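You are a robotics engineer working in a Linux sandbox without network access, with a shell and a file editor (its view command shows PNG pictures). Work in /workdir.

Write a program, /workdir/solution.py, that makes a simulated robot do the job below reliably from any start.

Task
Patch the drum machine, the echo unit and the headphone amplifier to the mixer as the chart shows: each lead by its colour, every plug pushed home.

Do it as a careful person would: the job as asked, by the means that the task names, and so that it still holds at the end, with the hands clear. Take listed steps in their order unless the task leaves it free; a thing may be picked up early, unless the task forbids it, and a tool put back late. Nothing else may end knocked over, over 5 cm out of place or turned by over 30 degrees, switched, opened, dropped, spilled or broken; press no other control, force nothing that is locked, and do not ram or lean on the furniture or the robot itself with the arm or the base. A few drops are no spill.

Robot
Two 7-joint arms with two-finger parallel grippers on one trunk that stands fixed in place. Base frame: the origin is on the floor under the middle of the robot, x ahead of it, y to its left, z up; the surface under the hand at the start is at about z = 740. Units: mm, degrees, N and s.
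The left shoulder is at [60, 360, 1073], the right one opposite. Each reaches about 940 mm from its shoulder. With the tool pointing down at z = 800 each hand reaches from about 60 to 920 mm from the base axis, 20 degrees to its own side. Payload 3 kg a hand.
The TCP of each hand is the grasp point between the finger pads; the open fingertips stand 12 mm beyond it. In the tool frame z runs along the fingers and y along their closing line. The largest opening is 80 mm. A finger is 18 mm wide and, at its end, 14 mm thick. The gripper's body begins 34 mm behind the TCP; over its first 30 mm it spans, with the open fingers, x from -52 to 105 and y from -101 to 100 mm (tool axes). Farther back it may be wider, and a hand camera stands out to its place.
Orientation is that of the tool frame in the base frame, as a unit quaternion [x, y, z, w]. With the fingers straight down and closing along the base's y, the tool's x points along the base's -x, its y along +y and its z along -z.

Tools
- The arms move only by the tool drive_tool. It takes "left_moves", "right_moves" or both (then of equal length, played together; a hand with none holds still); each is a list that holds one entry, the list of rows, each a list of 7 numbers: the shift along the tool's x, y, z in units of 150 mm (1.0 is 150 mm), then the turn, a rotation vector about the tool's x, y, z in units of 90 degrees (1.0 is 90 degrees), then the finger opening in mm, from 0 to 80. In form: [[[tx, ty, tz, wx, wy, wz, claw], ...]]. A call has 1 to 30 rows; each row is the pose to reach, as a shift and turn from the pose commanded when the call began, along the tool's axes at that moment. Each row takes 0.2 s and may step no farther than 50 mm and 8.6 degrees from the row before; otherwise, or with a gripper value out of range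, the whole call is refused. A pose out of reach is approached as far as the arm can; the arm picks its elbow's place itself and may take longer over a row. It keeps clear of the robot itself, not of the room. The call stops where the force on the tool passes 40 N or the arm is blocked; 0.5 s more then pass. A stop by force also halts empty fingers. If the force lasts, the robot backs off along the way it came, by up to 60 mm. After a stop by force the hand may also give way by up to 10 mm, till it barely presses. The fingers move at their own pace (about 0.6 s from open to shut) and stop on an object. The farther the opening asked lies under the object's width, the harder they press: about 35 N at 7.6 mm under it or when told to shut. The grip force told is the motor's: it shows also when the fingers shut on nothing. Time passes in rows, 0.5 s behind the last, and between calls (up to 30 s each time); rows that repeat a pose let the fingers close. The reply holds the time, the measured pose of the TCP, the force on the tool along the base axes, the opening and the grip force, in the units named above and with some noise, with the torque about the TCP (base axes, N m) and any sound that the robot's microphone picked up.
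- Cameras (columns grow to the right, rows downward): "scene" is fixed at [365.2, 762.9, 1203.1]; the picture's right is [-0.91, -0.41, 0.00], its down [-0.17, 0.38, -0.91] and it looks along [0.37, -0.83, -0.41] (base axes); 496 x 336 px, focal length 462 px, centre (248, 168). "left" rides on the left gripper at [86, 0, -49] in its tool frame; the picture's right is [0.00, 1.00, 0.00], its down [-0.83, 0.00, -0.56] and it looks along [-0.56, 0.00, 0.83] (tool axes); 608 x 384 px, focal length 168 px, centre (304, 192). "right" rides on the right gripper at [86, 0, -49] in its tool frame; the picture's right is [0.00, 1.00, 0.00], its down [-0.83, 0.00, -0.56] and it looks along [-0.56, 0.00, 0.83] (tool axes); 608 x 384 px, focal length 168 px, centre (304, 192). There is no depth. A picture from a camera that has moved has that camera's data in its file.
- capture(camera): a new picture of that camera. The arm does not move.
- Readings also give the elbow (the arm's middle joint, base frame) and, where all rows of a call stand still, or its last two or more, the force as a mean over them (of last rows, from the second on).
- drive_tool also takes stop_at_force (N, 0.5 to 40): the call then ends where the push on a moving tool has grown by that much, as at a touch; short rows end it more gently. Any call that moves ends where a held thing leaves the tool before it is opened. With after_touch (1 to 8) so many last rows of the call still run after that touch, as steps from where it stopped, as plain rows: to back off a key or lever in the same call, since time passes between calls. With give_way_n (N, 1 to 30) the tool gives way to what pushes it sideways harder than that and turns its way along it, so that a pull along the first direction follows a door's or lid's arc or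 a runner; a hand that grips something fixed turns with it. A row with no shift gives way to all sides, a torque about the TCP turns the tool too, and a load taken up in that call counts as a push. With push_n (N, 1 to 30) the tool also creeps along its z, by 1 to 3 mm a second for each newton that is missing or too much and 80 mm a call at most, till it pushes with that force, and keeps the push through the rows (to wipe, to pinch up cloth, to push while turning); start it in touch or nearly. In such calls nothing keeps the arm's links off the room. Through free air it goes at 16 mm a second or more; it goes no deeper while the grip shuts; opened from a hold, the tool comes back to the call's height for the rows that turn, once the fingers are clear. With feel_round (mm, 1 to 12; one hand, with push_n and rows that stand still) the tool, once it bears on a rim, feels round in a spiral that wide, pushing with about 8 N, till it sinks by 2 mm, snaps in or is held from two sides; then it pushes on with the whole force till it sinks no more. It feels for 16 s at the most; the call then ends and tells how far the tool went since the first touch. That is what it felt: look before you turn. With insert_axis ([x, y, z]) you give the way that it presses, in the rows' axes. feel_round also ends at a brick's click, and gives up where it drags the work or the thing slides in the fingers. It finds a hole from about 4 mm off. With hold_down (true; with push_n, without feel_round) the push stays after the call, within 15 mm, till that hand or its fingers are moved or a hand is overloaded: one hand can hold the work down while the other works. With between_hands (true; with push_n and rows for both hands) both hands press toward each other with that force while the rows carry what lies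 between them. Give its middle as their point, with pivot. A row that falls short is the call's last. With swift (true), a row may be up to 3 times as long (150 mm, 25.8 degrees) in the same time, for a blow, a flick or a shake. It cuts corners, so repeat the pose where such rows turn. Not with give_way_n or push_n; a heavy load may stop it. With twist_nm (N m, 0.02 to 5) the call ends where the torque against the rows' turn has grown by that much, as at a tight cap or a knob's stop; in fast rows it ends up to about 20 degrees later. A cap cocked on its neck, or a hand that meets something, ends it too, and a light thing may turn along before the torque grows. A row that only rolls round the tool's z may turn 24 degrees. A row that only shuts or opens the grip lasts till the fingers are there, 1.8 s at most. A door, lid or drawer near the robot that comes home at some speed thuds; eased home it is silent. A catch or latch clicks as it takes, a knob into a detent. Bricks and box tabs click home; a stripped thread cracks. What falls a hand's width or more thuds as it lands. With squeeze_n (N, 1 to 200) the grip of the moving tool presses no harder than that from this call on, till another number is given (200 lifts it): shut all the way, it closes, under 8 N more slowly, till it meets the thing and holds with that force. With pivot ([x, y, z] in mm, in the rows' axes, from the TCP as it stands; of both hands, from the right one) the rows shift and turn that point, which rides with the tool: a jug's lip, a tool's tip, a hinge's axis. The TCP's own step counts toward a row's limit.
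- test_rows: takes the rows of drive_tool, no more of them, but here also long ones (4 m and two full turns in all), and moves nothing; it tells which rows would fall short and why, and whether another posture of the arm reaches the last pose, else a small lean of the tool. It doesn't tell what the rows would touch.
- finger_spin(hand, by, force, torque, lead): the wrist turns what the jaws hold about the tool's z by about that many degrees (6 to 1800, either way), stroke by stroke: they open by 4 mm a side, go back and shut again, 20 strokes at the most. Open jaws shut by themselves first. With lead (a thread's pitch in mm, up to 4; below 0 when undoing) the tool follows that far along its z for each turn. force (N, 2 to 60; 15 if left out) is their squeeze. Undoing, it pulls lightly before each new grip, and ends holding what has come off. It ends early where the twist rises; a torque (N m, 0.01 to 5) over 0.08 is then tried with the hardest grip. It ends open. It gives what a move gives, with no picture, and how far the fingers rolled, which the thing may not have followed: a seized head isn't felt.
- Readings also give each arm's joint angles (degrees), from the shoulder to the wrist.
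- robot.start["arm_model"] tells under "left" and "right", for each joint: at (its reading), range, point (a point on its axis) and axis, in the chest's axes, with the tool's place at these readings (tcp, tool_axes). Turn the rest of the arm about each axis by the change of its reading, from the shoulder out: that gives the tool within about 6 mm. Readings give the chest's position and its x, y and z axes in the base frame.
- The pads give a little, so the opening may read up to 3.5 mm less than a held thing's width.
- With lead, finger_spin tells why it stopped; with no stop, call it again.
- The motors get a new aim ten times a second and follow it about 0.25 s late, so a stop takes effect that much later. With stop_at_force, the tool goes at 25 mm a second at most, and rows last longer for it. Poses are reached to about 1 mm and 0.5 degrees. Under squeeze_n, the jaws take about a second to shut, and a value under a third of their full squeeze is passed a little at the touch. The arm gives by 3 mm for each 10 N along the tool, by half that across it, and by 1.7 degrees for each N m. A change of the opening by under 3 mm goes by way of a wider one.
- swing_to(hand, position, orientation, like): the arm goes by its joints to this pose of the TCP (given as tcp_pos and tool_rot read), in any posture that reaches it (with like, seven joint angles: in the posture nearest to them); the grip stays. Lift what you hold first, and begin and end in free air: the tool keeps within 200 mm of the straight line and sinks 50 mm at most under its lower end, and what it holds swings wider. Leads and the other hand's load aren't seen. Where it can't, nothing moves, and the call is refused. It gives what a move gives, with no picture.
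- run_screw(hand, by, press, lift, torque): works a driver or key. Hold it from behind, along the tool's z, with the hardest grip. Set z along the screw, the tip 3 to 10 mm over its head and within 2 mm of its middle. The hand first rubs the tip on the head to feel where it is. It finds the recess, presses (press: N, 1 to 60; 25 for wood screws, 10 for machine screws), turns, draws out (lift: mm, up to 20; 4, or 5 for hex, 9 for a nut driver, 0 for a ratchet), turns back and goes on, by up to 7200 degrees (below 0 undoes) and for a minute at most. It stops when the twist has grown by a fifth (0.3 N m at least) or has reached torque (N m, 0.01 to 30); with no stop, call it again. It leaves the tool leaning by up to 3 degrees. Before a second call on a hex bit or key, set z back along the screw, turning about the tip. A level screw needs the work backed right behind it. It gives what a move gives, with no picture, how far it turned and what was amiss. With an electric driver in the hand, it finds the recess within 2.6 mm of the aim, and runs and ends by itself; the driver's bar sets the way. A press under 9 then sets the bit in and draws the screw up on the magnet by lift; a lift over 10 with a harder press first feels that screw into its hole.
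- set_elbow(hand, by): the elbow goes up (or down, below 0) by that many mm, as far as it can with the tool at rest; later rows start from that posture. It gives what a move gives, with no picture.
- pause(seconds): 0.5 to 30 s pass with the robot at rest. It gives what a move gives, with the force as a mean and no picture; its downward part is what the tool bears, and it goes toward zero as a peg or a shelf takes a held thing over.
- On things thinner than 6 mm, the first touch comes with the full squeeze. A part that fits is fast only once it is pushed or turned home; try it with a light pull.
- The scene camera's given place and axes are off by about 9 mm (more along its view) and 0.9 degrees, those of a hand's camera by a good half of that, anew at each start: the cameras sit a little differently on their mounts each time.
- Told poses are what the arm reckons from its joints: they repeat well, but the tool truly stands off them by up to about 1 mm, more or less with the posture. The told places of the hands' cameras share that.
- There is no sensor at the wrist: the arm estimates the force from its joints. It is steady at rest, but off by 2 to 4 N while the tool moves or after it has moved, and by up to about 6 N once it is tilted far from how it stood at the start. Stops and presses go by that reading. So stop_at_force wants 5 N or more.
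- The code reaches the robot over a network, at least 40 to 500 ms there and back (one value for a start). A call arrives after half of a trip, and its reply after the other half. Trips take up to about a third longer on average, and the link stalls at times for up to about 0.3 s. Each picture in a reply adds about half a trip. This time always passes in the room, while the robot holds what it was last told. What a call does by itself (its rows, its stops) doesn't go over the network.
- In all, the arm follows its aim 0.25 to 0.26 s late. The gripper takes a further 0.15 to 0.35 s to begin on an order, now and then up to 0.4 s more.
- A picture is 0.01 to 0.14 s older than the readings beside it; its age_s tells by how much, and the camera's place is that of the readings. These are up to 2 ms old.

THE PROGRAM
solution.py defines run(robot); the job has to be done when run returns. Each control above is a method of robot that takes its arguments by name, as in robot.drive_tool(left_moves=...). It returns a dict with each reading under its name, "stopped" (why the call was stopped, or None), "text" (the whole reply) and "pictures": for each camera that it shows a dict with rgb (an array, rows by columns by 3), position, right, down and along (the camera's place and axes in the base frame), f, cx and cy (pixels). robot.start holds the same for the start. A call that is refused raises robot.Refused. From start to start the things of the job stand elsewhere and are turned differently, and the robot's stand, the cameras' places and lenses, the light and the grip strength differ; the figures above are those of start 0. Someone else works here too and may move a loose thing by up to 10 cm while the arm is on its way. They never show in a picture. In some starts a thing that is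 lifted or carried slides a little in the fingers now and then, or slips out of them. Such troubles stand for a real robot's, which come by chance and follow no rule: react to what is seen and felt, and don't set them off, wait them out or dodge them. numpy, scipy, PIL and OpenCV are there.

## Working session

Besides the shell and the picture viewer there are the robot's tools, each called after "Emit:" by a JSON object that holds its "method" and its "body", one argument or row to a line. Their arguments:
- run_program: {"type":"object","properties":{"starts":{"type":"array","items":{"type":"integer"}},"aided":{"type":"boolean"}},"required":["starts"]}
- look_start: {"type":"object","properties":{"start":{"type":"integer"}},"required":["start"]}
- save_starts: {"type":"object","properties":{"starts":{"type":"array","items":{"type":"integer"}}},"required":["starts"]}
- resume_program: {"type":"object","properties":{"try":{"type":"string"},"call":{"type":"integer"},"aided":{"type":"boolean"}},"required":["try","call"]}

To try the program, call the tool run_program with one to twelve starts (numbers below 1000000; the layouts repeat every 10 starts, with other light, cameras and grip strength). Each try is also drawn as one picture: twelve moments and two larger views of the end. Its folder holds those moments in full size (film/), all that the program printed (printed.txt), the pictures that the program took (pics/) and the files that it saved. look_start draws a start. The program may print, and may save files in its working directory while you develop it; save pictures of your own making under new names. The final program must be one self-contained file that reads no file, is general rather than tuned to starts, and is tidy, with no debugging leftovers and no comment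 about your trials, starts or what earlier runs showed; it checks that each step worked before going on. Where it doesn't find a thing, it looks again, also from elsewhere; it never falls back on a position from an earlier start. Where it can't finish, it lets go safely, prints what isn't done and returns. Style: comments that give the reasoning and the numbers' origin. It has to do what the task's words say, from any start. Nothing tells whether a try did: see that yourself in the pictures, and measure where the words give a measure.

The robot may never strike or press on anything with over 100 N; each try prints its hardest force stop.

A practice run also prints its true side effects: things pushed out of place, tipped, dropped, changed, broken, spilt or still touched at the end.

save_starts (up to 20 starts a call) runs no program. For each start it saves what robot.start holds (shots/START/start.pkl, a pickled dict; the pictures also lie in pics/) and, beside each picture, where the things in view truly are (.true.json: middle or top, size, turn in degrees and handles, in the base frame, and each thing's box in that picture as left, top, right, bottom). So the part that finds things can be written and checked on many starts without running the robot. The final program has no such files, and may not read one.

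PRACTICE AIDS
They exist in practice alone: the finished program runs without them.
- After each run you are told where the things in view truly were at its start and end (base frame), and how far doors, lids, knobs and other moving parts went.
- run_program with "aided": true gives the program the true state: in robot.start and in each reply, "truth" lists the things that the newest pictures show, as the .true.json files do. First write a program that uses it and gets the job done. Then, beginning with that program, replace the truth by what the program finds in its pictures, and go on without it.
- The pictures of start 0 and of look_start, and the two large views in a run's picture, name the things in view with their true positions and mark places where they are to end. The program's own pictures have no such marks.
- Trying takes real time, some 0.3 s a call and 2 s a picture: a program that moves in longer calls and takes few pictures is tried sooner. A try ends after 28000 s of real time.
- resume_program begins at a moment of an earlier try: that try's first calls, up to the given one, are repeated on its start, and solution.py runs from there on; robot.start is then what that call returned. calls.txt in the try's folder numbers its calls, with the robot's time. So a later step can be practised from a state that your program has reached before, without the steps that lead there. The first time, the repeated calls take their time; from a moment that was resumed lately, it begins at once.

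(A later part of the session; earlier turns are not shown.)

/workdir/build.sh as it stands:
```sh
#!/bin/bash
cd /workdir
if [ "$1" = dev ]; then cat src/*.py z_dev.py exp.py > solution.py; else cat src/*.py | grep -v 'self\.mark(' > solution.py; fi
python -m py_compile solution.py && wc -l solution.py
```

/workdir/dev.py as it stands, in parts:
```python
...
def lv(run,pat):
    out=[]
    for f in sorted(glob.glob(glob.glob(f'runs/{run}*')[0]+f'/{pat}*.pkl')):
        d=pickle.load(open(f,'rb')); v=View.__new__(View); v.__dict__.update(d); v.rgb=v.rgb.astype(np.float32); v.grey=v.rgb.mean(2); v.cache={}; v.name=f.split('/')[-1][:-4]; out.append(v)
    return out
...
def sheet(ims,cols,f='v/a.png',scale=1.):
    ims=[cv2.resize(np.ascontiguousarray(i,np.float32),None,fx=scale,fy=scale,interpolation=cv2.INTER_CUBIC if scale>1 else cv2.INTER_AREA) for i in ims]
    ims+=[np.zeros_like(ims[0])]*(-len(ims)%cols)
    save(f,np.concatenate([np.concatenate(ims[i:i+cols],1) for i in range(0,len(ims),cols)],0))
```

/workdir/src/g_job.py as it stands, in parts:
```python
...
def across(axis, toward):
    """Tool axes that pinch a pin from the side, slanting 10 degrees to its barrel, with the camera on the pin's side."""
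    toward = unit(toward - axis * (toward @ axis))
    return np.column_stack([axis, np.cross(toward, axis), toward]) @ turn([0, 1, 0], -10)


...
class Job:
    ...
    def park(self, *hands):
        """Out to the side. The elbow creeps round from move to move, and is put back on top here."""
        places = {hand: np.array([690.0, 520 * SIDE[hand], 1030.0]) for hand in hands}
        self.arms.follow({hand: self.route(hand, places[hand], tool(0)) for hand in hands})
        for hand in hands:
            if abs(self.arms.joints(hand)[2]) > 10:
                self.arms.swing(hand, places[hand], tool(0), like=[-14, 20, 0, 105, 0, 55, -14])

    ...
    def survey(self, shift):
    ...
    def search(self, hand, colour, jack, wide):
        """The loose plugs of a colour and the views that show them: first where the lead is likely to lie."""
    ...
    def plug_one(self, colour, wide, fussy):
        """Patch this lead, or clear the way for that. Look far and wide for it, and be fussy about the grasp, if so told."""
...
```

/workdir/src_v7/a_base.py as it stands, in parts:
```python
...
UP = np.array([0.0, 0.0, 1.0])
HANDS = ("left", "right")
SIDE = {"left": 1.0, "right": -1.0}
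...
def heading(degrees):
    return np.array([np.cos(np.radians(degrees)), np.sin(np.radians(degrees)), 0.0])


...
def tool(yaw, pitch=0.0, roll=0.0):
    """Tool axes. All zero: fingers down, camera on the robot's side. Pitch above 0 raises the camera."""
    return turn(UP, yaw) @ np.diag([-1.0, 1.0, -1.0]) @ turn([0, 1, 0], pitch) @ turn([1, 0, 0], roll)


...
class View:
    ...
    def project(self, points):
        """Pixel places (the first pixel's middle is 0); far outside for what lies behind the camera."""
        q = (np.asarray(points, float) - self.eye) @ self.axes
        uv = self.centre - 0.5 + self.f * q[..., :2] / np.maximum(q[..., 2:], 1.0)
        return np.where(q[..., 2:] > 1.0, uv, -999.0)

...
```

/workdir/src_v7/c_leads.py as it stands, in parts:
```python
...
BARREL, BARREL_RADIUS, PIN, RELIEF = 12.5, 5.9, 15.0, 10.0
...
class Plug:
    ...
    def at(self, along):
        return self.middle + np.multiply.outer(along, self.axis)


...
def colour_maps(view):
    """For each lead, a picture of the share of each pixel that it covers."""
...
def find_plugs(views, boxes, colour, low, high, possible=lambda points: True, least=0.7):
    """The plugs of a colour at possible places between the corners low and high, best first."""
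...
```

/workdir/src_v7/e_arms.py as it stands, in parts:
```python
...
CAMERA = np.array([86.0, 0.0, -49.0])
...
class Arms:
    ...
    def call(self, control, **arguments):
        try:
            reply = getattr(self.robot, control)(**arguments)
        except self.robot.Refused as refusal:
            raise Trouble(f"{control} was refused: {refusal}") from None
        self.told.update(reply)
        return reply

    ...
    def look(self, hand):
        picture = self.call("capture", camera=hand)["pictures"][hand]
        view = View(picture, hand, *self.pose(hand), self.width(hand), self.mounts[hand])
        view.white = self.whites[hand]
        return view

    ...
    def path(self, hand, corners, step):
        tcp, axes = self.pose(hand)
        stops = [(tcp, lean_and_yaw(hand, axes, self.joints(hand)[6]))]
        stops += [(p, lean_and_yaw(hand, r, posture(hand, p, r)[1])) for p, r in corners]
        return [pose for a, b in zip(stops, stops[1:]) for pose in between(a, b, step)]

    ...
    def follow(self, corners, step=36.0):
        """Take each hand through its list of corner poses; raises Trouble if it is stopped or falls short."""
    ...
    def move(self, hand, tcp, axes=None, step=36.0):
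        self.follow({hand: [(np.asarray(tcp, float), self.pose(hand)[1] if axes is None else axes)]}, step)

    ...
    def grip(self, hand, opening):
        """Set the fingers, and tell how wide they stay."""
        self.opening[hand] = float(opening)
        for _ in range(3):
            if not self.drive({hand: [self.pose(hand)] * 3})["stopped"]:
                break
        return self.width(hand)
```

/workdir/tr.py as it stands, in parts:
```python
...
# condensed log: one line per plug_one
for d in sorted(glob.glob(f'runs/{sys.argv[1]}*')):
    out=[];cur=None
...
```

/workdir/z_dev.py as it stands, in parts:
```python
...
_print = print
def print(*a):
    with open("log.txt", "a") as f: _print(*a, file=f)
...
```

Emit:
{"method": "run_program", "body": {
  "starts": [60,74,38,41,42,49]
}}

```text
start 60: the program ran to its end; ended at 1914 s after 902 calls; force stops 0; side effects: none; picture: runs/038_start60/film.png
truly, at the start (base frame, mm): red patch lead middle [716.0, 115.0, 743.0]; red jack plug middle [669.0, 277.0, 747.0], turned 109.0 degrees; red jack plug middle [763.0, -48.0, 746.0], turned -1.0 degrees; orange patch lead middle [800.0, 170.0, 743.0]; orange jack plug middle [803.0, 338.0, 746.0], turned 178.0 degrees; orange jack plug middle [797.0, 1.0, 746.0], turned 0.0 degrees; yellow patch lead middle [871.0, 89.0, 745.0]; yellow jack plug middle [928.0, 249.0, 746.0], turned 165.0 degrees; yellow jack plug middle [811.0, -69.0, 746.0], turned -19.0 degrees; green patch lead middle [870.0, 126.0, 743.0]; green jack plug middle [871.0, 293.0, 746.0], turned -21.0 degrees; green jack plug middle [860.0, -39.0, 746.0], turned -47.0 degrees; blue patch lead middle [767.0, -347.0, 744.0]; blue jack plug middle [749.0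, -179.0, 746.0], turned -178.0 degrees; blue jack plug middle [783.0, -515.0, 746.0], turned -6.0 degrees; purple patch lead middle [766.0, -368.0, 743.0]
truly, at the end (base frame, mm): red patch lead middle [725.0, 67.0, 872.0]; red jack plug middle [703.0, 116.0, 796.0], turned -94.0 degrees; red jack plug middle [693.0, -10.0, 801.0], turned 132.0 degrees; orange patch lead middle [669.0, 60.0, 883.0]; orange jack plug middle [660.0, 118.0, 796.0], turned -94.0 degrees; orange jack plug middle [650.0, -8.0, 801.0], turned 129.0 degrees; yellow patch lead middle [715.0, 8.0, 869.0]; yellow jack plug middle [701.0, 74.0, 796.0], turned -139.0 degrees; yellow jack plug middle [690.0, -55.0, 801.0], turned -173.0 degrees; green patch lead middle [676.0, 6.0, 873.0]; green jack plug middle [658.0, 77.0, 796.0], turned -94.0 degrees; green jack plug middle [647.0, -52.0, 801.0], turned 132.0 degrees; blue patch lead middle [728.0, -226.0, 870.0]; blue jack plug middle [685.0, -150.0, 801.0], turned 38.0 degrees; blue jack plug middle [707.0, -292.0, 796.0], turned -93.0 degrees; purple patch lead middle [684.0, -229.0, 862.0]
All eight leads are patched.

start 74: the program ran to its end; ended at 1514 s after 871 calls; force stops 0; side effects: none; picture: runs/038_start74/film.png
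truly, at the start (base frame, mm): red patch lead middle [758.0, 233.0, 743.0]; red jack plug middle [756.0, 402.0, 746.0], turned 179.0 degrees; red jack plug middle [761.0, 64.0, 746.0], turned 179.0 degrees; orange patch lead middle [796.0, 238.0, 743.0]; orange jack plug middle [797.0, 407.0, 746.0], turned 179.0 degrees; orange jack plug middle [796.0, 69.0, 746.0], turned 1.0 degrees; yellow patch lead middle [837.0, 221.0, 743.0]; yellow jack plug middle [842.0, 390.0, 746.0], turned 178.0 degrees; yellow jack plug middle [831.0, 52.0, 746.0], turned -1.0 degrees; green patch lead middle [901.0, 193.0, 743.0]; green jack plug middle [931.0, 360.0, 746.0], turned 173.0 degrees; green jack plug middle [872.0, 27.0, 746.0], turned 170.0 degrees; blue patch lead middle [758.0, -248.0, 744.0]; blue jack plug middle [764.0, -80.0, 746.0], turned 167.0 degrees; blue jack plug middle [762.0, -417.0, 746.0], turned -72.0 degrees; purple patch lead middle [790.0, -187.0, 743.0]
truly, at the end (base frame, mm): red patch lead middle [722.0, 158.0, 881.0]; red jack plug middle [710.0, 216.0, 796.0], turned -95.0 degrees; red jack plug middle [696.0, 89.0, 801.0], turned 131.0 degrees; orange patch lead middle [685.0, 169.0, 876.0]; orange jack plug middle [667.0, 219.0, 796.0], turned -93.0 degrees; orange jack plug middle [653.0, 93.0, 801.0], turned 135.0 degrees; yellow patch lead middle [726.0, 124.0, 871.0]; yellow jack plug middle [708.0, 175.0, 796.0], turned -94.0 degrees; yellow jack plug middle [692.0, 45.0, 801.0], turned 139.0 degrees; green patch lead middle [678.0, 115.0, 840.0]; green jack plug middle [665.0, 177.0, 796.0], turned -94.0 degrees; green jack plug middle [649.0, 48.0, 801.0], turned 134.0 degrees; blue patch lead middle [717.0, -129.0, 864.0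]; blue jack plug middle [684.0, -50.0, 801.0], turned 32.0 degrees; blue jack plug middle [679.0, -187.0, 796.0], turned -90.0 degrees; purple patch lead middle [664.0, -123.0, 877.0]
All eight leads are patched.

start 38: the program ran to its end; ended at 1558 s after 882 calls; force stops 0; side effects: none; picture: runs/038_start38/film.png
truly, at the start (base frame, mm): red patch lead middle [730.0, 147.0, 743.0]; red jack plug middle [717.0, 316.0, 746.0], turned -166.0 degrees; red jack plug middle [742.0, -21.0, 746.0], turned 6.0 degrees; orange patch lead middle [807.0, 110.0, 744.0]; orange jack plug middle [804.0, 279.0, 746.0], turned -89.0 degrees; orange jack plug middle [811.0, -59.0, 746.0], turned -165.0 degrees; yellow patch lead middle [808.0, 192.0, 743.0]; yellow jack plug middle [785.0, 360.0, 746.0], turned -171.0 degrees; yellow jack plug middle [831.0, 25.0, 746.0], turned -41.0 degrees; green patch lead middle [855.0, 102.0, 743.0]; green jack plug middle [855.0, 271.0, 746.0], turned -177.0 degrees; green jack plug middle [855.0, -67.0, 746.0], turned 180.0 degrees; blue patch lead middle [746.0, -341.0, 743.0]; blue jack plug middle [763.0, -173.0, 746.0], turned -6.0 degrees; blue jack plug middle [728.0, -509.0, 746.0], turned -28.0 degrees; purple patch lead middle [793.0, -382.0, 743.0]
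truly, at the end (base frame, mm): red patch lead middle [687.0, 60.0, 886.0]; red jack plug middle [682.0, 113.0, 796.0], turned -96.0 degrees; red jack plug middle [685.0, -5.0, 801.0], turned 142.0 degrees; orange patch lead middle [651.0, 61.0, 883.0]; orange jack plug middle [640.0, 117.0, 796.0], turned -97.0 degrees; orange jack plug middle [642.0, -5.0, 801.0], turned 139.0 degrees; yellow patch lead middle [696.0, 14.0, 883.0]; yellow jack plug middle [679.0, 72.0, 796.0], turned -97.0 degrees; yellow jack plug middle [685.0, -50.0, 801.0], turned 137.0 degrees; green patch lead middle [652.0, 13.0, 885.0]; green jack plug middle [636.0, 75.0, 796.0], turned -96.0 degrees; green jack plug middle [642.0, -50.0, 801.0], turned 145.0 degrees; blue patch lead middle [729.0, -216.0, 876.0]; blue jack plug middle [685.0, -145.0, 801.0], turned 47.0 degrees; blue jack plug middle [719.0, -282.0, 796.0], turned -88.0 degrees; purple patch lead middle [691.0, -223.0, 864.0]
All eight leads are patched.

start 41: the program ran to its end; ended at 1597 s after 914 calls; force stops 0; side effects: none; picture: runs/038_start41/film.png
truly, at the start (base frame, mm): red patch lead middle [708.0, 91.0, 743.0]; red jack plug middle [673.0, 257.0, 747.0], turned 104.0 degrees; red jack plug middle [742.0, -74.0, 746.0], turned 22.0 degrees; orange patch lead middle [751.0, 181.0, 743.0]; orange jack plug middle [721.0, 347.0, 746.0], turned -171.0 degrees; orange jack plug middle [781.0, 15.0, 746.0], turned 30.0 degrees; yellow patch lead middle [791.0, 172.0, 743.0]; yellow jack plug middle [759.0, 337.0, 746.0], turned -170.0 degrees; yellow jack plug middle [823.0, 6.0, 746.0], turned 12.0 degrees; green patch lead middle [870.0, 151.0, 743.0]; green jack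 plug middle [878.0, 320.0, 746.0], turned -179.0 degrees; green jack plug middle [862.0, -18.0, 746.0], turned 177.0 degrees; blue patch lead middle [757.0, -365.0, 743.0]; blue jack plug middle [749.0, -197.0, 746.0], turned 2.0 degrees; blue jack plug middle [765.0, -534.0, 746.0], turned -19.0 degrees; purple patch lead middle [805.0, -344.0, 743.0]
truly, at the end (base frame, mm): red patch lead middle [696.0, 57.0, 886.0]; red jack plug middle [693.0, 106.0, 796.0], turned -90.0 degrees; red jack plug middle [685.0, -5.0, 801.0], turned 135.0 degrees; orange patch lead middle [685.0, 51.0, 852.0]; orange jack plug middle [650.0, 106.0, 796.0], turned 89.0 degrees; orange jack plug middle [642.0, -5.0, 801.0], turned -2.0 degrees; yellow patch lead middle [723.0, 22.0, 869.0]; yellow jack plug middle [694.0, 64.0, 796.0], turned -91.0 degrees; yellow jack plug middle [685.0, -50.0, 801.0], turned 142.0 degrees; green patch lead middle [660.0, 7.0, 852.0]; green jack plug middle [651.0, 64.0, 796.0], turned -91.0 degrees; green jack plug middle [642.0, -50.0, 801.0], turned 135.0 degrees; blue patch lead middle [725.0, -226.0, 861.0]; blue jack plug middle [685.0, -145.0, 801.0], turned 38.0 degrees; blue jack plug middle [692.0, -288.0, 796.0], turned -88.0 degrees; purple patch lead middle [678.0, -232.0, 858.0]
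All eight leads are patched.

start 42: the program ran to its end; ended at 1646 s after 905 calls; force stops 0; side effects: none; picture: runs/038_start42/film.png
truly, at the start (base frame, mm): red patch lead middle [742.0, 176.0, 743.0]; red jack plug middle [732.0, 344.0, 746.0], turned 163.0 degrees; red jack plug middle [753.0, 7.0, 746.0], turned 5.0 degrees; orange patch lead middle [783.0, 195.0, 743.0]; orange jack plug middle [771.0, 364.0, 746.0], turned -177.0 degrees; orange jack plug middle [795.0, 26.0, 746.0], turned 5.0 degrees; yellow patch lead middle [825.0, 224.0, 743.0]; yellow jack plug middle [824.0, 393.0, 746.0], turned 180.0 degrees; yellow jack plug middle [827.0, 55.0, 746.0], turned 1.0 degrees; green patch lead middle [868.0, 207.0, 743.0]; green jack plug middle [878.0, 376.0, 746.0], turned 180.0 degrees; green jack plug middle [857.0, 38.0, 746.0], turned 176.0 degrees; blue patch lead middle [744.0, -238.0, 743.0]; blue jack plug middle [743.0, -69.0, 746.0], turned 0.0 degrees; blue jack plug middle [746.0, -407.0, 746.0], turned -21.0 degrees; purple patch lead middle [776.0, -307.0, 743.0]
truly, at the end (base frame, mm): red patch lead middle [702.0, 111.0, 882.0]; red jack plug middle [694.0, 165.0, 796.0], turned -98.0 degrees; red jack plug middle [694.0, 35.0, 801.0], turned 141.0 degrees; orange patch lead middle [671.0, 116.0, 878.0]; orange jack plug middle [651.0, 169.0, 796.0], turned -97.0 degrees; orange jack plug middle [651.0, 38.0, 801.0], turned 137.0 degrees; yellow patch lead middle [712.0, 64.0, 879.0]; yellow jack plug middle [690.0, 123.0, 796.0], turned -98.0 degrees; yellow jack plug middle [691.0, -9.0, 801.0], turned 133.0 degrees; green patch lead middle [654.0, 53.0, 880.0]; green jack plug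 middle [647.0, 128.0, 796.0], turned -98.0 degrees; green jack plug middle [648.0, -7.0, 801.0], turned 134.0 degrees; blue patch lead middle [725.0, -184.0, 868.0]; blue jack plug middle [687.0, -104.0, 801.0], turned 39.0 degrees; blue jack plug middle [698.0, -249.0, 796.0], turned -94.0 degrees; purple patch lead middle [679.0, -187.0, 864.0]
All eight leads are patched.

start 49: the program ran to its end; ended at 1580 s after 915 calls; force stops 0; side effects: none; picture: runs/038_start49/film.png
truly, at the start (base frame, mm): red patch lead middle [733.0, 137.0, 743.0]; red jack plug middle [733.0, 306.0, 746.0], turned 178.0 degrees; red jack plug middle [734.0, -32.0, 746.0], turned 179.0 degrees; orange patch lead middle [774.0, 55.0, 743.0]; orange jack plug middle [794.0, 222.0, 746.0], turned 172.0 degrees; orange jack plug middle [753.0, -113.0, 746.0], turned -6.0 degrees; yellow patch lead middle [825.0, 96.0, 743.0]; yellow jack plug middle [837.0, 265.0, 746.0], turned 175.0 degrees; yellow jack plug middle [812.0, -72.0, 746.0], turned -3.0 degrees; green patch lead middle [884.0, 35.0, 743.0]; green jack plug middle [881.0, 204.0, 746.0], turned -176.0 degrees; green jack plug middle [887.0, -134.0, 746.0], turned -179.0 degrees; blue patch lead middle [746.0, -383.0, 743.0]; blue jack plug middle [750.0, -214.0, 746.0], turned -2.0 degrees; blue jack plug middle [741.0, -552.0, 746.0], turned -23.0 degrees; purple patch lead middle [788.0, -436.0, 743.0]
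truly, at the end (base frame, mm): red patch lead middle [702.0, 29.0, 878.0]; red jack plug middle [679.0, 77.0, 796.0], turned -88.0 degrees; red jack plug middle [688.0, -51.0, 801.0], turned 141.0 degrees; orange patch lead middle [667.0, 30.0, 872.0]; orange jack plug middle [637.0, 75.0, 796.0], turned -88.0 degrees; orange jack plug middle [645.0, -51.0, 801.0], turned 135.0 degrees; yellow patch lead middle [709.0, -13.0, 872.0]; yellow jack plug middle [681.0, 35.0, 796.0], turned -88.0 degrees; yellow jack plug middle [687.0, -96.0, 801.0], turned 141.0 degrees; green patch lead middle [659.0, -47.0, 843.0]; green jack plug middle [638.0, 33.0, 796.0], turned -88.0 degrees; green jack plug middle [644.0, -96.0, 801.0], turned 134.0 degrees; blue patch lead middle [724.0, -276.0, 863.0]; blue jack plug middle [687.0, -191.0, 801.0], turned 48.0 degrees; blue jack plug middle [690.0, -342.0, 796.0], turned -83.0 degrees; purple patch lead middle [679.0, -280.0, 857.0]
All eight leads are patched.
```

```bash
cd /workdir; python tr.py 038 | cut -c1-200; grep -h "note shift" runs/038*/log.txt | awk '{print $3}' | sort -n | uniq -c | tr '\n' ';'; echo; for d in runs/038*; do ls $d/v*find_hanging.pkl | wc -l; done | tr '\n' ' '; cat > t64.py <<'E'
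# final inspect views of each run: 2 per run
exec(open('dev.py').read())
import sys,os
ims=[]
for d in sorted(glob.glob(f'runs/{sys.argv[1]}*')):
    run=d[5:]; names=sorted(os.path.basename(f)[:-4] for f in glob.glob(f'{d}/v*.pkl'))
    for n in (names[-7],names[-3]):
        im=lv(run,n)[0].rgb[20:250,84:524].copy(); cv2.putText(im,run,(2,12),0,0.45,(255,255,0),1); ims.append(im)
sheet(ims,4,scale=1.1)
E
python t64.py 038
```

```text
038_start38 clean: 8 DONE
    bla c741 v135 
038_start41 clean: 8 DONE
    red c142 v42  free_lead 
    gre c370 v79 
038_start42 clean: 6 DONE
    red c131 v35 |  track drum machine [-2.9 3.1 0. 2.4] pS|pSp
    gre c338 v65 |pppS|pS
    blu c447 v84  <the fingers met something beside the blue plug>
    blu c469 v92 
038_start49 clean: 8 DONE
    gre c356 v76 
    gre c376 v82 
038_start60 clean: 7 DONE
    yel c35 v21 
    red c154 v41  free_lead 
    blu c489 v94  plough20 |pSp|pSp
038_start74 clean: 8 DONE
      2 -7;      1 -6;      3 -5;      2 -4;      9 -3;     12 -2;     12 -1;      4 0;      1 1;      1 2;      1 5;
25 35 26 35 28 30 
```

View /workdir/v/a.png

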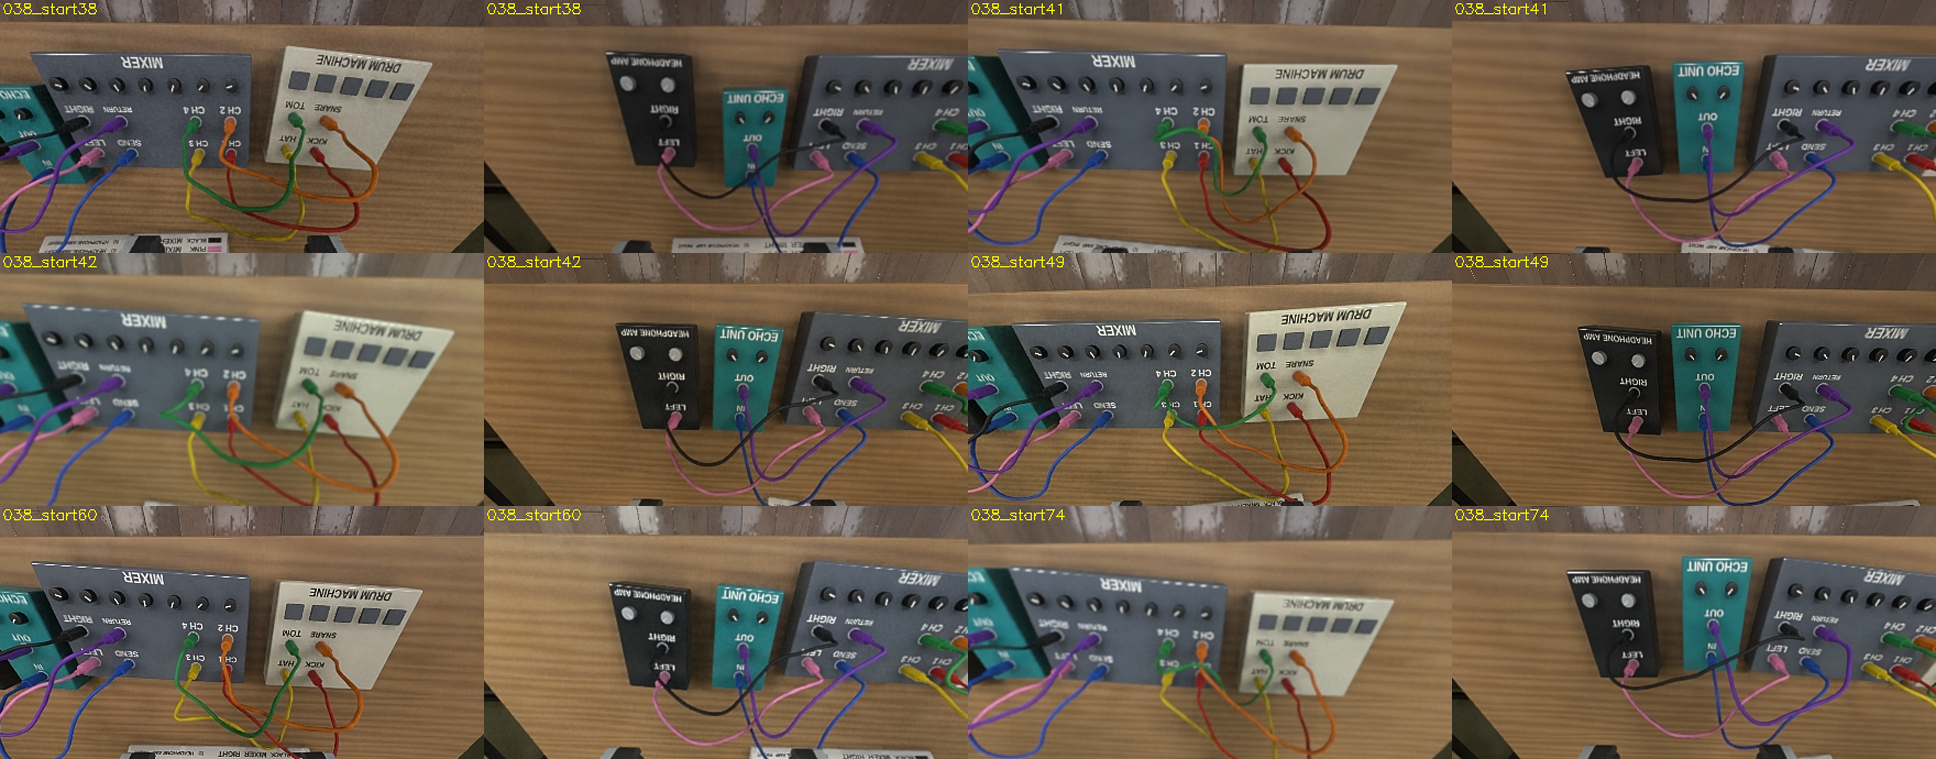

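```bash
cd /workdir; cat > t65.py <<'E'
import sys,re,glob,numpy as np
np.set_printoptions(precision=1,suppress=True)
for d in sorted(glob.glob(f'runs/{sys.argv[1]}*')):
    seq=[];name=''
    for l in open(d+'/log.txt'):
        if l.startswith('== ') and 'ready' not in l: name=l.split()[1]; seq=[]
        if re.match(r'  plugs \[.*1[01]\d\d\.?\d? *\] .*plans t=',l): seq.append(np.array(re.search(r'\[(.*?)\]',l)[1].split(),float))
        if l.startswith('  note shift'):
            s=l.split()[2]
            if len(seq)>2 or abs(int(s)+2)>1: print(d[5:],name,'shift',s,seq[-1][:2],*[(p-seq[-1])[:2] for p in seq[:-1]])
E
python t65.py 038; awk '/== green/,/== pink/' runs/038_start42/log.txt | cut -c1-230
```

```text
038_start38 yellow shift -7 [726.4  60.5] [-0.9 -0.2]
038_start38 red shift -4 [723.5  58.5] [0.9 0.3]
038_start38 blue shift -6 [723.9 -62.1] [ 0.3 -0.1]
038_start38 pink shift 0 [726.8 -57.9] [-4.2  0.5] [ 1.  -1.2]
038_start41 yellow shift -2 [725.3  57.5] [-2.8  2.8] [2.6 4.3] [-1.4 -0.4]
038_start41 red shift -7 [721.2  60.4] [0.2 0.1]
038_start41 green shift -4 [723.4  54.6] [-3.1  4.7] [1.6 6. ] [-3.7 -0.2] [0.8 0.9]
038_start41 pink shift 0 [727.4 -57. ] [-5.8 -2.4] [-0.4 -3.9] [-3.3 -0.7] [ 0.5 -1.7] [-1.3  0.3]
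038_start41 purple shift -2 [724.6 -56.9] [-0.7 -6.5] [ 6.6 -8.7] [-1.3  0.3]
038_start42 red shift 5 [728.5  50.9] [-0.2 -0.1]
038_start42 orange shift -2 [725.6  54.9] [-3.7  0.8] [1.5 2.4] [-0.5 -0.2]
038_start49 yellow shift 2 [723.7  52.5] [0.2 0.1]
038_start49 red shift -2 [724.9  59.5] [-5.3 -1. ] [0.4 0.5]
038_start49 orange shift -3 [726.6  56.1] [-5.4  2.6] [2.8 4.6] [-1.5 -0.4]
038_start49 green shift -5 [728.  63.] [-2.9 -0.9] [ 0.  -0.1]
038_start49 blue shift -5 [726.7 -58.2] [-3.8 -0.4] [ 2.2 -2.5] [0.1 0. ]
038_start49 pink shift -2 [725.1 -54.1] [-3.9 -2.3] [ 2.9 -4.5] [-1.2  0.4]
038_start49 purple shift -1 [725.6 -54.9] [-4.6 -2.9] [-0.4 -4.4] [-4.3  0.6] [ 0.9 -1. ]
038_start60 red shift 0 [726.2  57.7] [-0.3  2.4] [3.  3.4] [0.1 0. ]
038_start60 purple shift -1 [727.7 -53.9] [-1.1 -2. ] [ 2.2 -3.2] [-0.4  0.2]
038_start74 red shift -1 [726.9  51.1] [ 2.4 -0.1] [-0.9 -1. ]
038_start74 orange shift 1 [726.3  53.7] [ 3.  -0.2] [-1.1 -1.2]
038_start74 green shift -3 [725.3  53.3] [-1.   1.7] [2.5 2.8] [0.1 0. ]
038_start74 pink shift -5 [722.6 -61.2] [ 0.2 -0.1]
038_start74 purple shift -2 [725.3 -56.9] [-1.3 -3. ] [ 3.4 -4.5] [-0.6  0.2]
038_start74 black shift 0 [687.8 -61.1] [-0.1  0.1]
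== green TOM wide=False t=602 c=338 v=65
  plugs [857.4  41.7 746. ] b-93 z0.00 s0.97; [877.9 372.4 746. ] b86 z0.00 s0.95; plans 4.0 [876.4 370.7 757.8] [ 17. -11.   0.  70.]; t=613 c=346
  note spares (1.5,) [878.  372.9 746. ] 0.9579009410681582 (np.float64(3.264885215794307), array([876.6, 371.2, 757.8]), 31.6)
  note run up 0.0
  note width 10.7
  plugs [ 727.8   58.1 1081.9] b-159 z-1.00 s0.90; plans t=688 c=380
  plugs [ 728.3   58.2 1081.7] b-159 z-1.00 s0.90; plans t=690 c=382
  aim left ('drum machine', 'TOM') [646.8 127.9 785.6]
  push [-0.  -0.9 14.6] [-0.6, 1.7, 2.7] stop  t=718 c=400
  push [ 2.2 -0.8  5.3] [1.1, 0.4, 0.7] stop  t=722 c=401
  push [ 2.1 -0.8  4.8] [-0.1, 0.2, 0.7] stop  t=724 c=402
  push [ 1.9 -0.6  7.1] [-0.9, 2.3, 2.7] stop SNAP t=730 c=406
  note shift -1
  swing right [-13.7  19.7  -0.5  98.    0.1  62.4 -14.1] None
  aim left ('mixer', 'CH 4') [646.7 128.  785.6]
  push [ 0.4 -0.9  4.3] [-0.7, 1.9, 1.0] stop  t=770 c=431
  push [ 0.4 -0.9 -0.6] [0.7, 1.9, 0.4] stop SNAP t=772 c=432
  swing left [-13.8  19.5  -0.5  98.3  -0.1  62.1 -14.4] None
== ready pink [ 836.2 -495.2  746. ] b-89 s0.96; [ 822.5 -161.1  746. ] b94 s0.94; t=795 c=447 v=84
== ready purple [ 770.  -473.6  746. ] b-93 s0.96; [ 783.2 -140.3  746. ] b88 s0.96; t=795 c=447 v=84
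== ready black [820.4 -87.2 746. ] b101 s0.89; [ 878.5 -416.8  746. ] b-79 s0.81; t=795 c=447 v=84
== blue IN wide=False t=795 c=447 v=84
  plugs [ 746.1 -404.3  746. ] b-90 z0.00 s0.94; [742.2 -71.  746. ] b91 z0.00 s0.91; plans 5.8 [ 746.7 -404.3  755.2] [ -0.   4.   0. -90.]; t=812 c=455
  note spares (4.7, 1.5) [ 746.1 -404.6  746. ] 0.9474049784852614 (np.float64(4.521582044430813), array([ 746.1, -404.6,  756.7]), 22.0)
  note run up 0.0 [ 23.9 -68.9   0. ]
blue lead: the fingers met something beside the blue plug
  [v091_l_trouble t=828 c=462 w=20.4 F=[0.0, 0.0, 0.8] M=[-0.01, -0.03, -0.01] q3=-0.6]
  [v092_r_trouble t=828 c=462 w=21.5 F=[0.8, -0.1, 0.9] M=[-0.01, 0.17, 0.09] q3=-12.4]
== blue IN wide=True t=838 c=469 v=92
  plugs [ 746.  -404.2  746. ] b-90 z0.00 s0.94; [742.2 -71.  746. ] b91 z0.00 s0.92; plans t=870 c=493
  note bring right [ 746.  -404.2  746. ] (np.float64(3.0), array([-81.6,  10. ,   0. ])) [ 734.  -428.7  774.9]
  note spares (1.5,) [ 746.1 -404.4  746. ] 0.9424346231762302 (np.float64(2.9647898877536765), array([ 746.2, -404.9,  754.9]), 26.8)
  note run up 0.0 [ 23.8 -68.9   0. ]
  note width 10.7
  note place [ 734.2 -428.9  774.9] [  4.   -0.2   0.  -92.6]
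== blue IN wide=False t=910 c=505 v=106
  plugs [ 735.1 -430.4  746. ] b-91 z0.00 s0.94; [741.  -96.4 746. ] b87 z0.00 s0.91; plans 1.0 [ 735.1 -430.4  753.5] [  0.  -0.   0. -91.]; t=922 c=513
  note spares (1.5,) [ 735.3 -430.8  746. ] 0.9420284754351634 (np.float64(0.165686723658393), array([ 735.3, -430.8,  753.5]), 22.0)
  note run up 0.0 [ 33.9 -41.3   0. ]
  note width 11.1
  plugs [ 728.5  -55.2 1082.3] b79 z-1.00 s0.93; plans t=1000 c=549
  plugs [ 726.9  -54.9 1082.4] b83 z-1.00 s0.92; plans t=1003 c=551
  aim right ('echo unit', 'IN') [ 697.9 -248.2  785.1]
  push [0.4 0.2 4.3] [0.6, 0.5, 2.3] stop  t=1031 c=569
  push [ 0.3  0.2 -1.2] [0.9, 1.6, 2.1] stop SNAP t=1033 c=570
  note shift -1
  swing left [-14.   19.8  -0.3  97.9   0.   62.6 -14.3] None
  aim right ('mixer', 'SEND') [ 697.8 -248.6  785.1]
  push [0.6 0.1 4.6] [-1.0, 1.4, 1.8] stop  t=1077 c=599
  push [0.6 0.4 0.2] [-1.4, 0.9, 2.7] stop SNAP t=1080 c=600
== pink LEFT wide=False t=1085 c=603 v=120
```

```bash
cd /workdir; cat > exp.py <<'E'
class Done(Exception): pass
def sample(job, hand, tag, n, gap=0):
    out = []
    for _ in range(n):
        v = job.arms.look(hand, "smp")
        p = [t["centre"] for t in (v.truth or []) if "jack plug" in t["name"] and abs(t["centre"][2] - 1080) < 40]
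        out.append(f"{job.arms.told['t']:.1f}:{p[0][0]:.0f},{p[0][1]:.0f}" if p else "-")
        if gap: job.arms.call("pause", seconds=gap)
    _print(tag, *out)
def fh(self, hand, colour, near):
    arms, side = self.arms, -SIDE[hand]
    arms.opening[hand] = 80.0
    def go(sight, yaw):
        axes = tool(side * yaw, -80)
        arms.move(hand, near - 135 * heading(side * sight) + 5 * UP - axes @ CAMERA, axes)
    go(56, 78); sample(self, hand, "A", 5)
    arms.call("pause", seconds=5.5); sample(self, hand, "A paused", 4); a = arms.look(hand)
    go(20, 65); sample(self, hand, "B", 4); b = arms.look(hand)
    plug = find_plugs([a, b], self.room.boxes, colour, near - 55, near + 55, least=0.5)[0]; _print(plug.middle)
    go(56, 78); sample(self, hand, "A again", 3)
    axes = across(plug.axis, heading(90 * side)); tcp = plug.at(BARREL + 10) - 4 * axes[:, 2]; arms.opening[hand] = 36.0
    arms.follow({hand: [(tcp - 90 * axes[:, 2], axes), (tcp - 30 * axes[:, 2], axes)]}); sample(self, hand, "30", 5)
    arms.move(hand, tcp + 2.5 * plug.axis, axes, step=14); sample(self, hand, "0", 5)
    arms.call("pause", seconds=3); sample(self, hand, "0 paused", 3)
    arms.grip(hand, 0); sample(self, hand, "shut", 1)
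    raise Done
Job.find_hanging = fh
def run(robot):
    job = Job(robot); job.survey((0, 0, 0)); job.park(*HANDS)
    try: job.plug_one("yellow", False, True)
    except Done: pass
E
./build.sh dev
```

```text
1946 solution.py
```

Emit:
{"method": "run_program", "body": {
  "starts": [38,49],
  "aided": true
}}

```text
start 38: the program ran to its end; ended at 135 s after 99 calls; force stops 0; side effects: mix yellow lead a is still touched; mix yellow lead b is still touched; picture: runs/039_start38/film.png
truly, at the start (base frame, mm): red patch lead middle [730.0, 147.0, 743.0]; red jack plug middle [717.0, 316.0, 746.0], turned -166.0 degrees; red jack plug middle [742.0, -21.0, 746.0], turned 6.0 degrees; orange patch lead middle [807.0, 110.0, 744.0]; orange jack plug middle [804.0, 279.0, 746.0], turned -89.0 degrees; orange jack plug middle [811.0, -59.0, 746.0], turned -165.0 degrees; yellow patch lead middle [808.0, 192.0, 743.0]; yellow jack plug middle [785.0, 360.0, 746.0], turned -171.0 degrees; yellow jack plug middle [831.0, 25.0, 746.0], turned -41.0 degrees; green patch lead middle [855.0, 102.0, 743.0]; green jack plug middle [855.0, 271.0, 746.0], turned -177.0 degrees; green jack plug middle [855.0, -67.0, 746.0], turned 180.0 degrees; blue patch lead middle [746.0, -341.0, 743.0]; blue jack plug middle [763.0, -173.0, 746.0], turned -6.0 degrees; blue jack plug middle [728.0, -509.0, 746.0], turned -28.0 degrees; purple patch lead middle [793.0, -382.0, 743.0]
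truly, at the end (base frame, mm): red patch lead middle [730.0, 147.0, 743.0]; red jack plug middle [717.0, 316.0, 746.0], turned -166.0 degrees; red jack plug middle [742.0, -21.0, 746.0], turned 6.0 degrees; orange patch lead middle [815.0, 114.0, 743.0]; orange jack plug middle [805.0, 282.0, 746.0], turned -158.0 degrees; orange jack plug middle [812.0, -54.0, 746.0], turned -22.0 degrees; yellow patch lead middle [722.0, 49.0, 1249.0]; yellow jack plug middle [698.0, -8.0, 1383.0], turned -12.0 degrees; yellow jack plug middle [725.0, 57.0, 1081.0], turned 143.0 degrees; green patch lead middle [855.0, 102.0, 743.0]; green jack plug middle [855.0, 271.0, 746.0], turned -177.0 degrees; green jack plug middle [855.0, -67.0, 746.0], turned 180.0 degrees; blue patch lead middle [746.0, -341.0, 743.0]; blue jack plug middle [763.0, -173.0, 746.0], turned -6.0 degrees; blue jack plug middle [728.0, -509.0, 746.0], turned -28.0 degrees; purple patch lead middle [793.0, -382.0, 743.0]
A 109.6:725,61 109.6:725,61 109.6:725,60 109.6:725,60 109.6:725,60
A paused 116.8:725,60 116.8:725,60 116.8:725,60 116.8:725,60
B 119.2:725,60 119.2:725,60 119.2:725,60 119.2:725,60
[ 726.    59.5 1082.7]
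A again 122.7:725,60 122.7:725,60 122.7:725,60
30 125.5:726,57 125.5:726,57 125.5:726,57 125.5:726,57 125.5:726,57
0 127.8:726,57 127.8:726,57 127.8:726,57 127.8:726,57 127.8:726,57
0 paused 132.6:726,57 132.6:726,57 132.6:726,57
shut 134.9:725,57

start 49: the program ran to its end; ended at 130 s after 104 calls; force stops 0; side effects: mix yellow lead a is still touched; mix yellow lead b is still touched; picture: runs/039_start49/film.png
truly, at the start (base frame, mm): red patch lead middle [733.0, 137.0, 743.0]; red jack plug middle [733.0, 306.0, 746.0], turned 178.0 degrees; red jack plug middle [734.0, -32.0, 746.0], turned 179.0 degrees; orange patch lead middle [774.0, 55.0, 743.0]; orange jack plug middle [794.0, 222.0, 746.0], turned 172.0 degrees; orange jack plug middle [753.0, -113.0, 746.0], turned -6.0 degrees; yellow patch lead middle [825.0, 96.0, 743.0]; yellow jack plug middle [837.0, 265.0, 746.0], turned 175.0 degrees; yellow jack plug middle [812.0, -72.0, 746.0], turned -3.0 degrees; green patch lead middle [884.0, 35.0, 743.0]; green jack plug middle [881.0, 204.0, 746.0], turned -176.0 degrees; green jack plug middle [887.0, -134.0, 746.0], turned -179.0 degrees; blue patch lead middle [746.0, -383.0, 743.0]; blue jack plug middle [750.0, -214.0, 746.0], turned -2.0 degrees; blue jack plug middle [741.0, -552.0, 746.0], turned -23.0 degrees; purple patch lead middle [788.0, -436.0, 743.0]
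truly, at the end (base frame, mm): red patch lead middle [733.0, 137.0, 743.0]; red jack plug middle [733.0, 306.0, 746.0], turned 178.0 degrees; orange patch lead middle [774.0, 55.0, 743.0]; orange jack plug middle [794.0, 222.0, 746.0], turned 172.0 degrees; orange jack plug middle [753.0, -113.0, 746.0], turned -6.0 degrees; yellow patch lead middle [719.0, 49.0, 1249.0]; yellow jack plug middle [697.0, -9.0, 1383.0], turned -12.0 degrees; yellow jack plug middle [718.0, 56.0, 1081.0], turned 148.0 degrees; green patch lead middle [884.0, 35.0, 743.0]; green jack plug middle [881.0, 204.0, 746.0], turned -176.0 degrees; green jack plug middle [887.0, -134.0, 746.0], turned -179.0 degrees; blue patch lead middle [746.0, -383.0, 743.0]; blue jack plug middle [750.0, -214.0, 746.0], turned -2.0 degrees; blue jack plug middle [741.0, -552.0, 746.0], turned -23.0 degrees; purple patch lead middle [788.0, -436.0, 743.0]; purple jack plug middle [798.0, -268.0, 746.0], turned 11.0 degrees
A 107.8:721,63 107.8:721,63 107.8:721,63 107.8:721,62 107.8:721,62
A paused 114.5:721,62 114.5:721,62 114.5:721,62 114.5:721,62
B 116.2:722,59 116.2:723,58 116.2:723,58 116.2:723,58
[ 717.7   56.7 1082.4]
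A again 119.1:723,58 119.1:723,58 119.1:723,58
30 121.4:724,56 121.4:724,56 121.4:724,56 121.4:724,55 121.4:724,55
0 123.2:724,55 123.2:724,55 123.2:724,55 123.2:724,55 123.2:724,55
0 paused 127.6:724,55 127.6:724,55 127.6:724,55
shut 129.5:718,56
```

```bash
cd /workdir; cat > t66.py <<'E'
exec(open('dev.py').read())
ims=[]
for run in ('039_start38','039_start49'):
    V=lv(run,'v*smp')
    for k in (20,25):
        v=V[k]; p=np.array([t['centre'] for t in v.truth if 'jack plug' in t['name'] and abs(t['centre'][2]-1080)<40][0])
        u,w=v.project(p).astype(int); print(v.name,(p-v.tcp)@v.tool,(p-v.eye),v.axes[:,2])
        ims.append(cv2.resize(v.rgb[w-70:w+50,u-60:u+60],None,fx=4,fy=4,interpolation=cv2.INTER_CUBIC))
        ims.append(cv2.resize(np.dstack([colour_maps(v)['yellow']]*3)[w-70:w+50,u-60:u+60]*255,None,fx=4,fy=4,interpolation=cv2.INTER_CUBIC))
sheet(ims,4)
E
python t66.py
```

```text
v045_r_smp [-20.38   0.37  34.88] [ -0.26  70.15 115.42] [0.01 0.73 0.69]
v050_r_smp [-23.46  -0.62   5.28] [  0.53  41.52 113.09] [0.01 0.73 0.68]
v045_r_smp [-20.26  -6.2   35.61] [  8.97  67.87 124.48] [0.02 0.74 0.67]
v050_r_smp [-22.31  -6.07   6.37] [  8.95  37.2  122.87] [0.01 0.74 0.68]
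```

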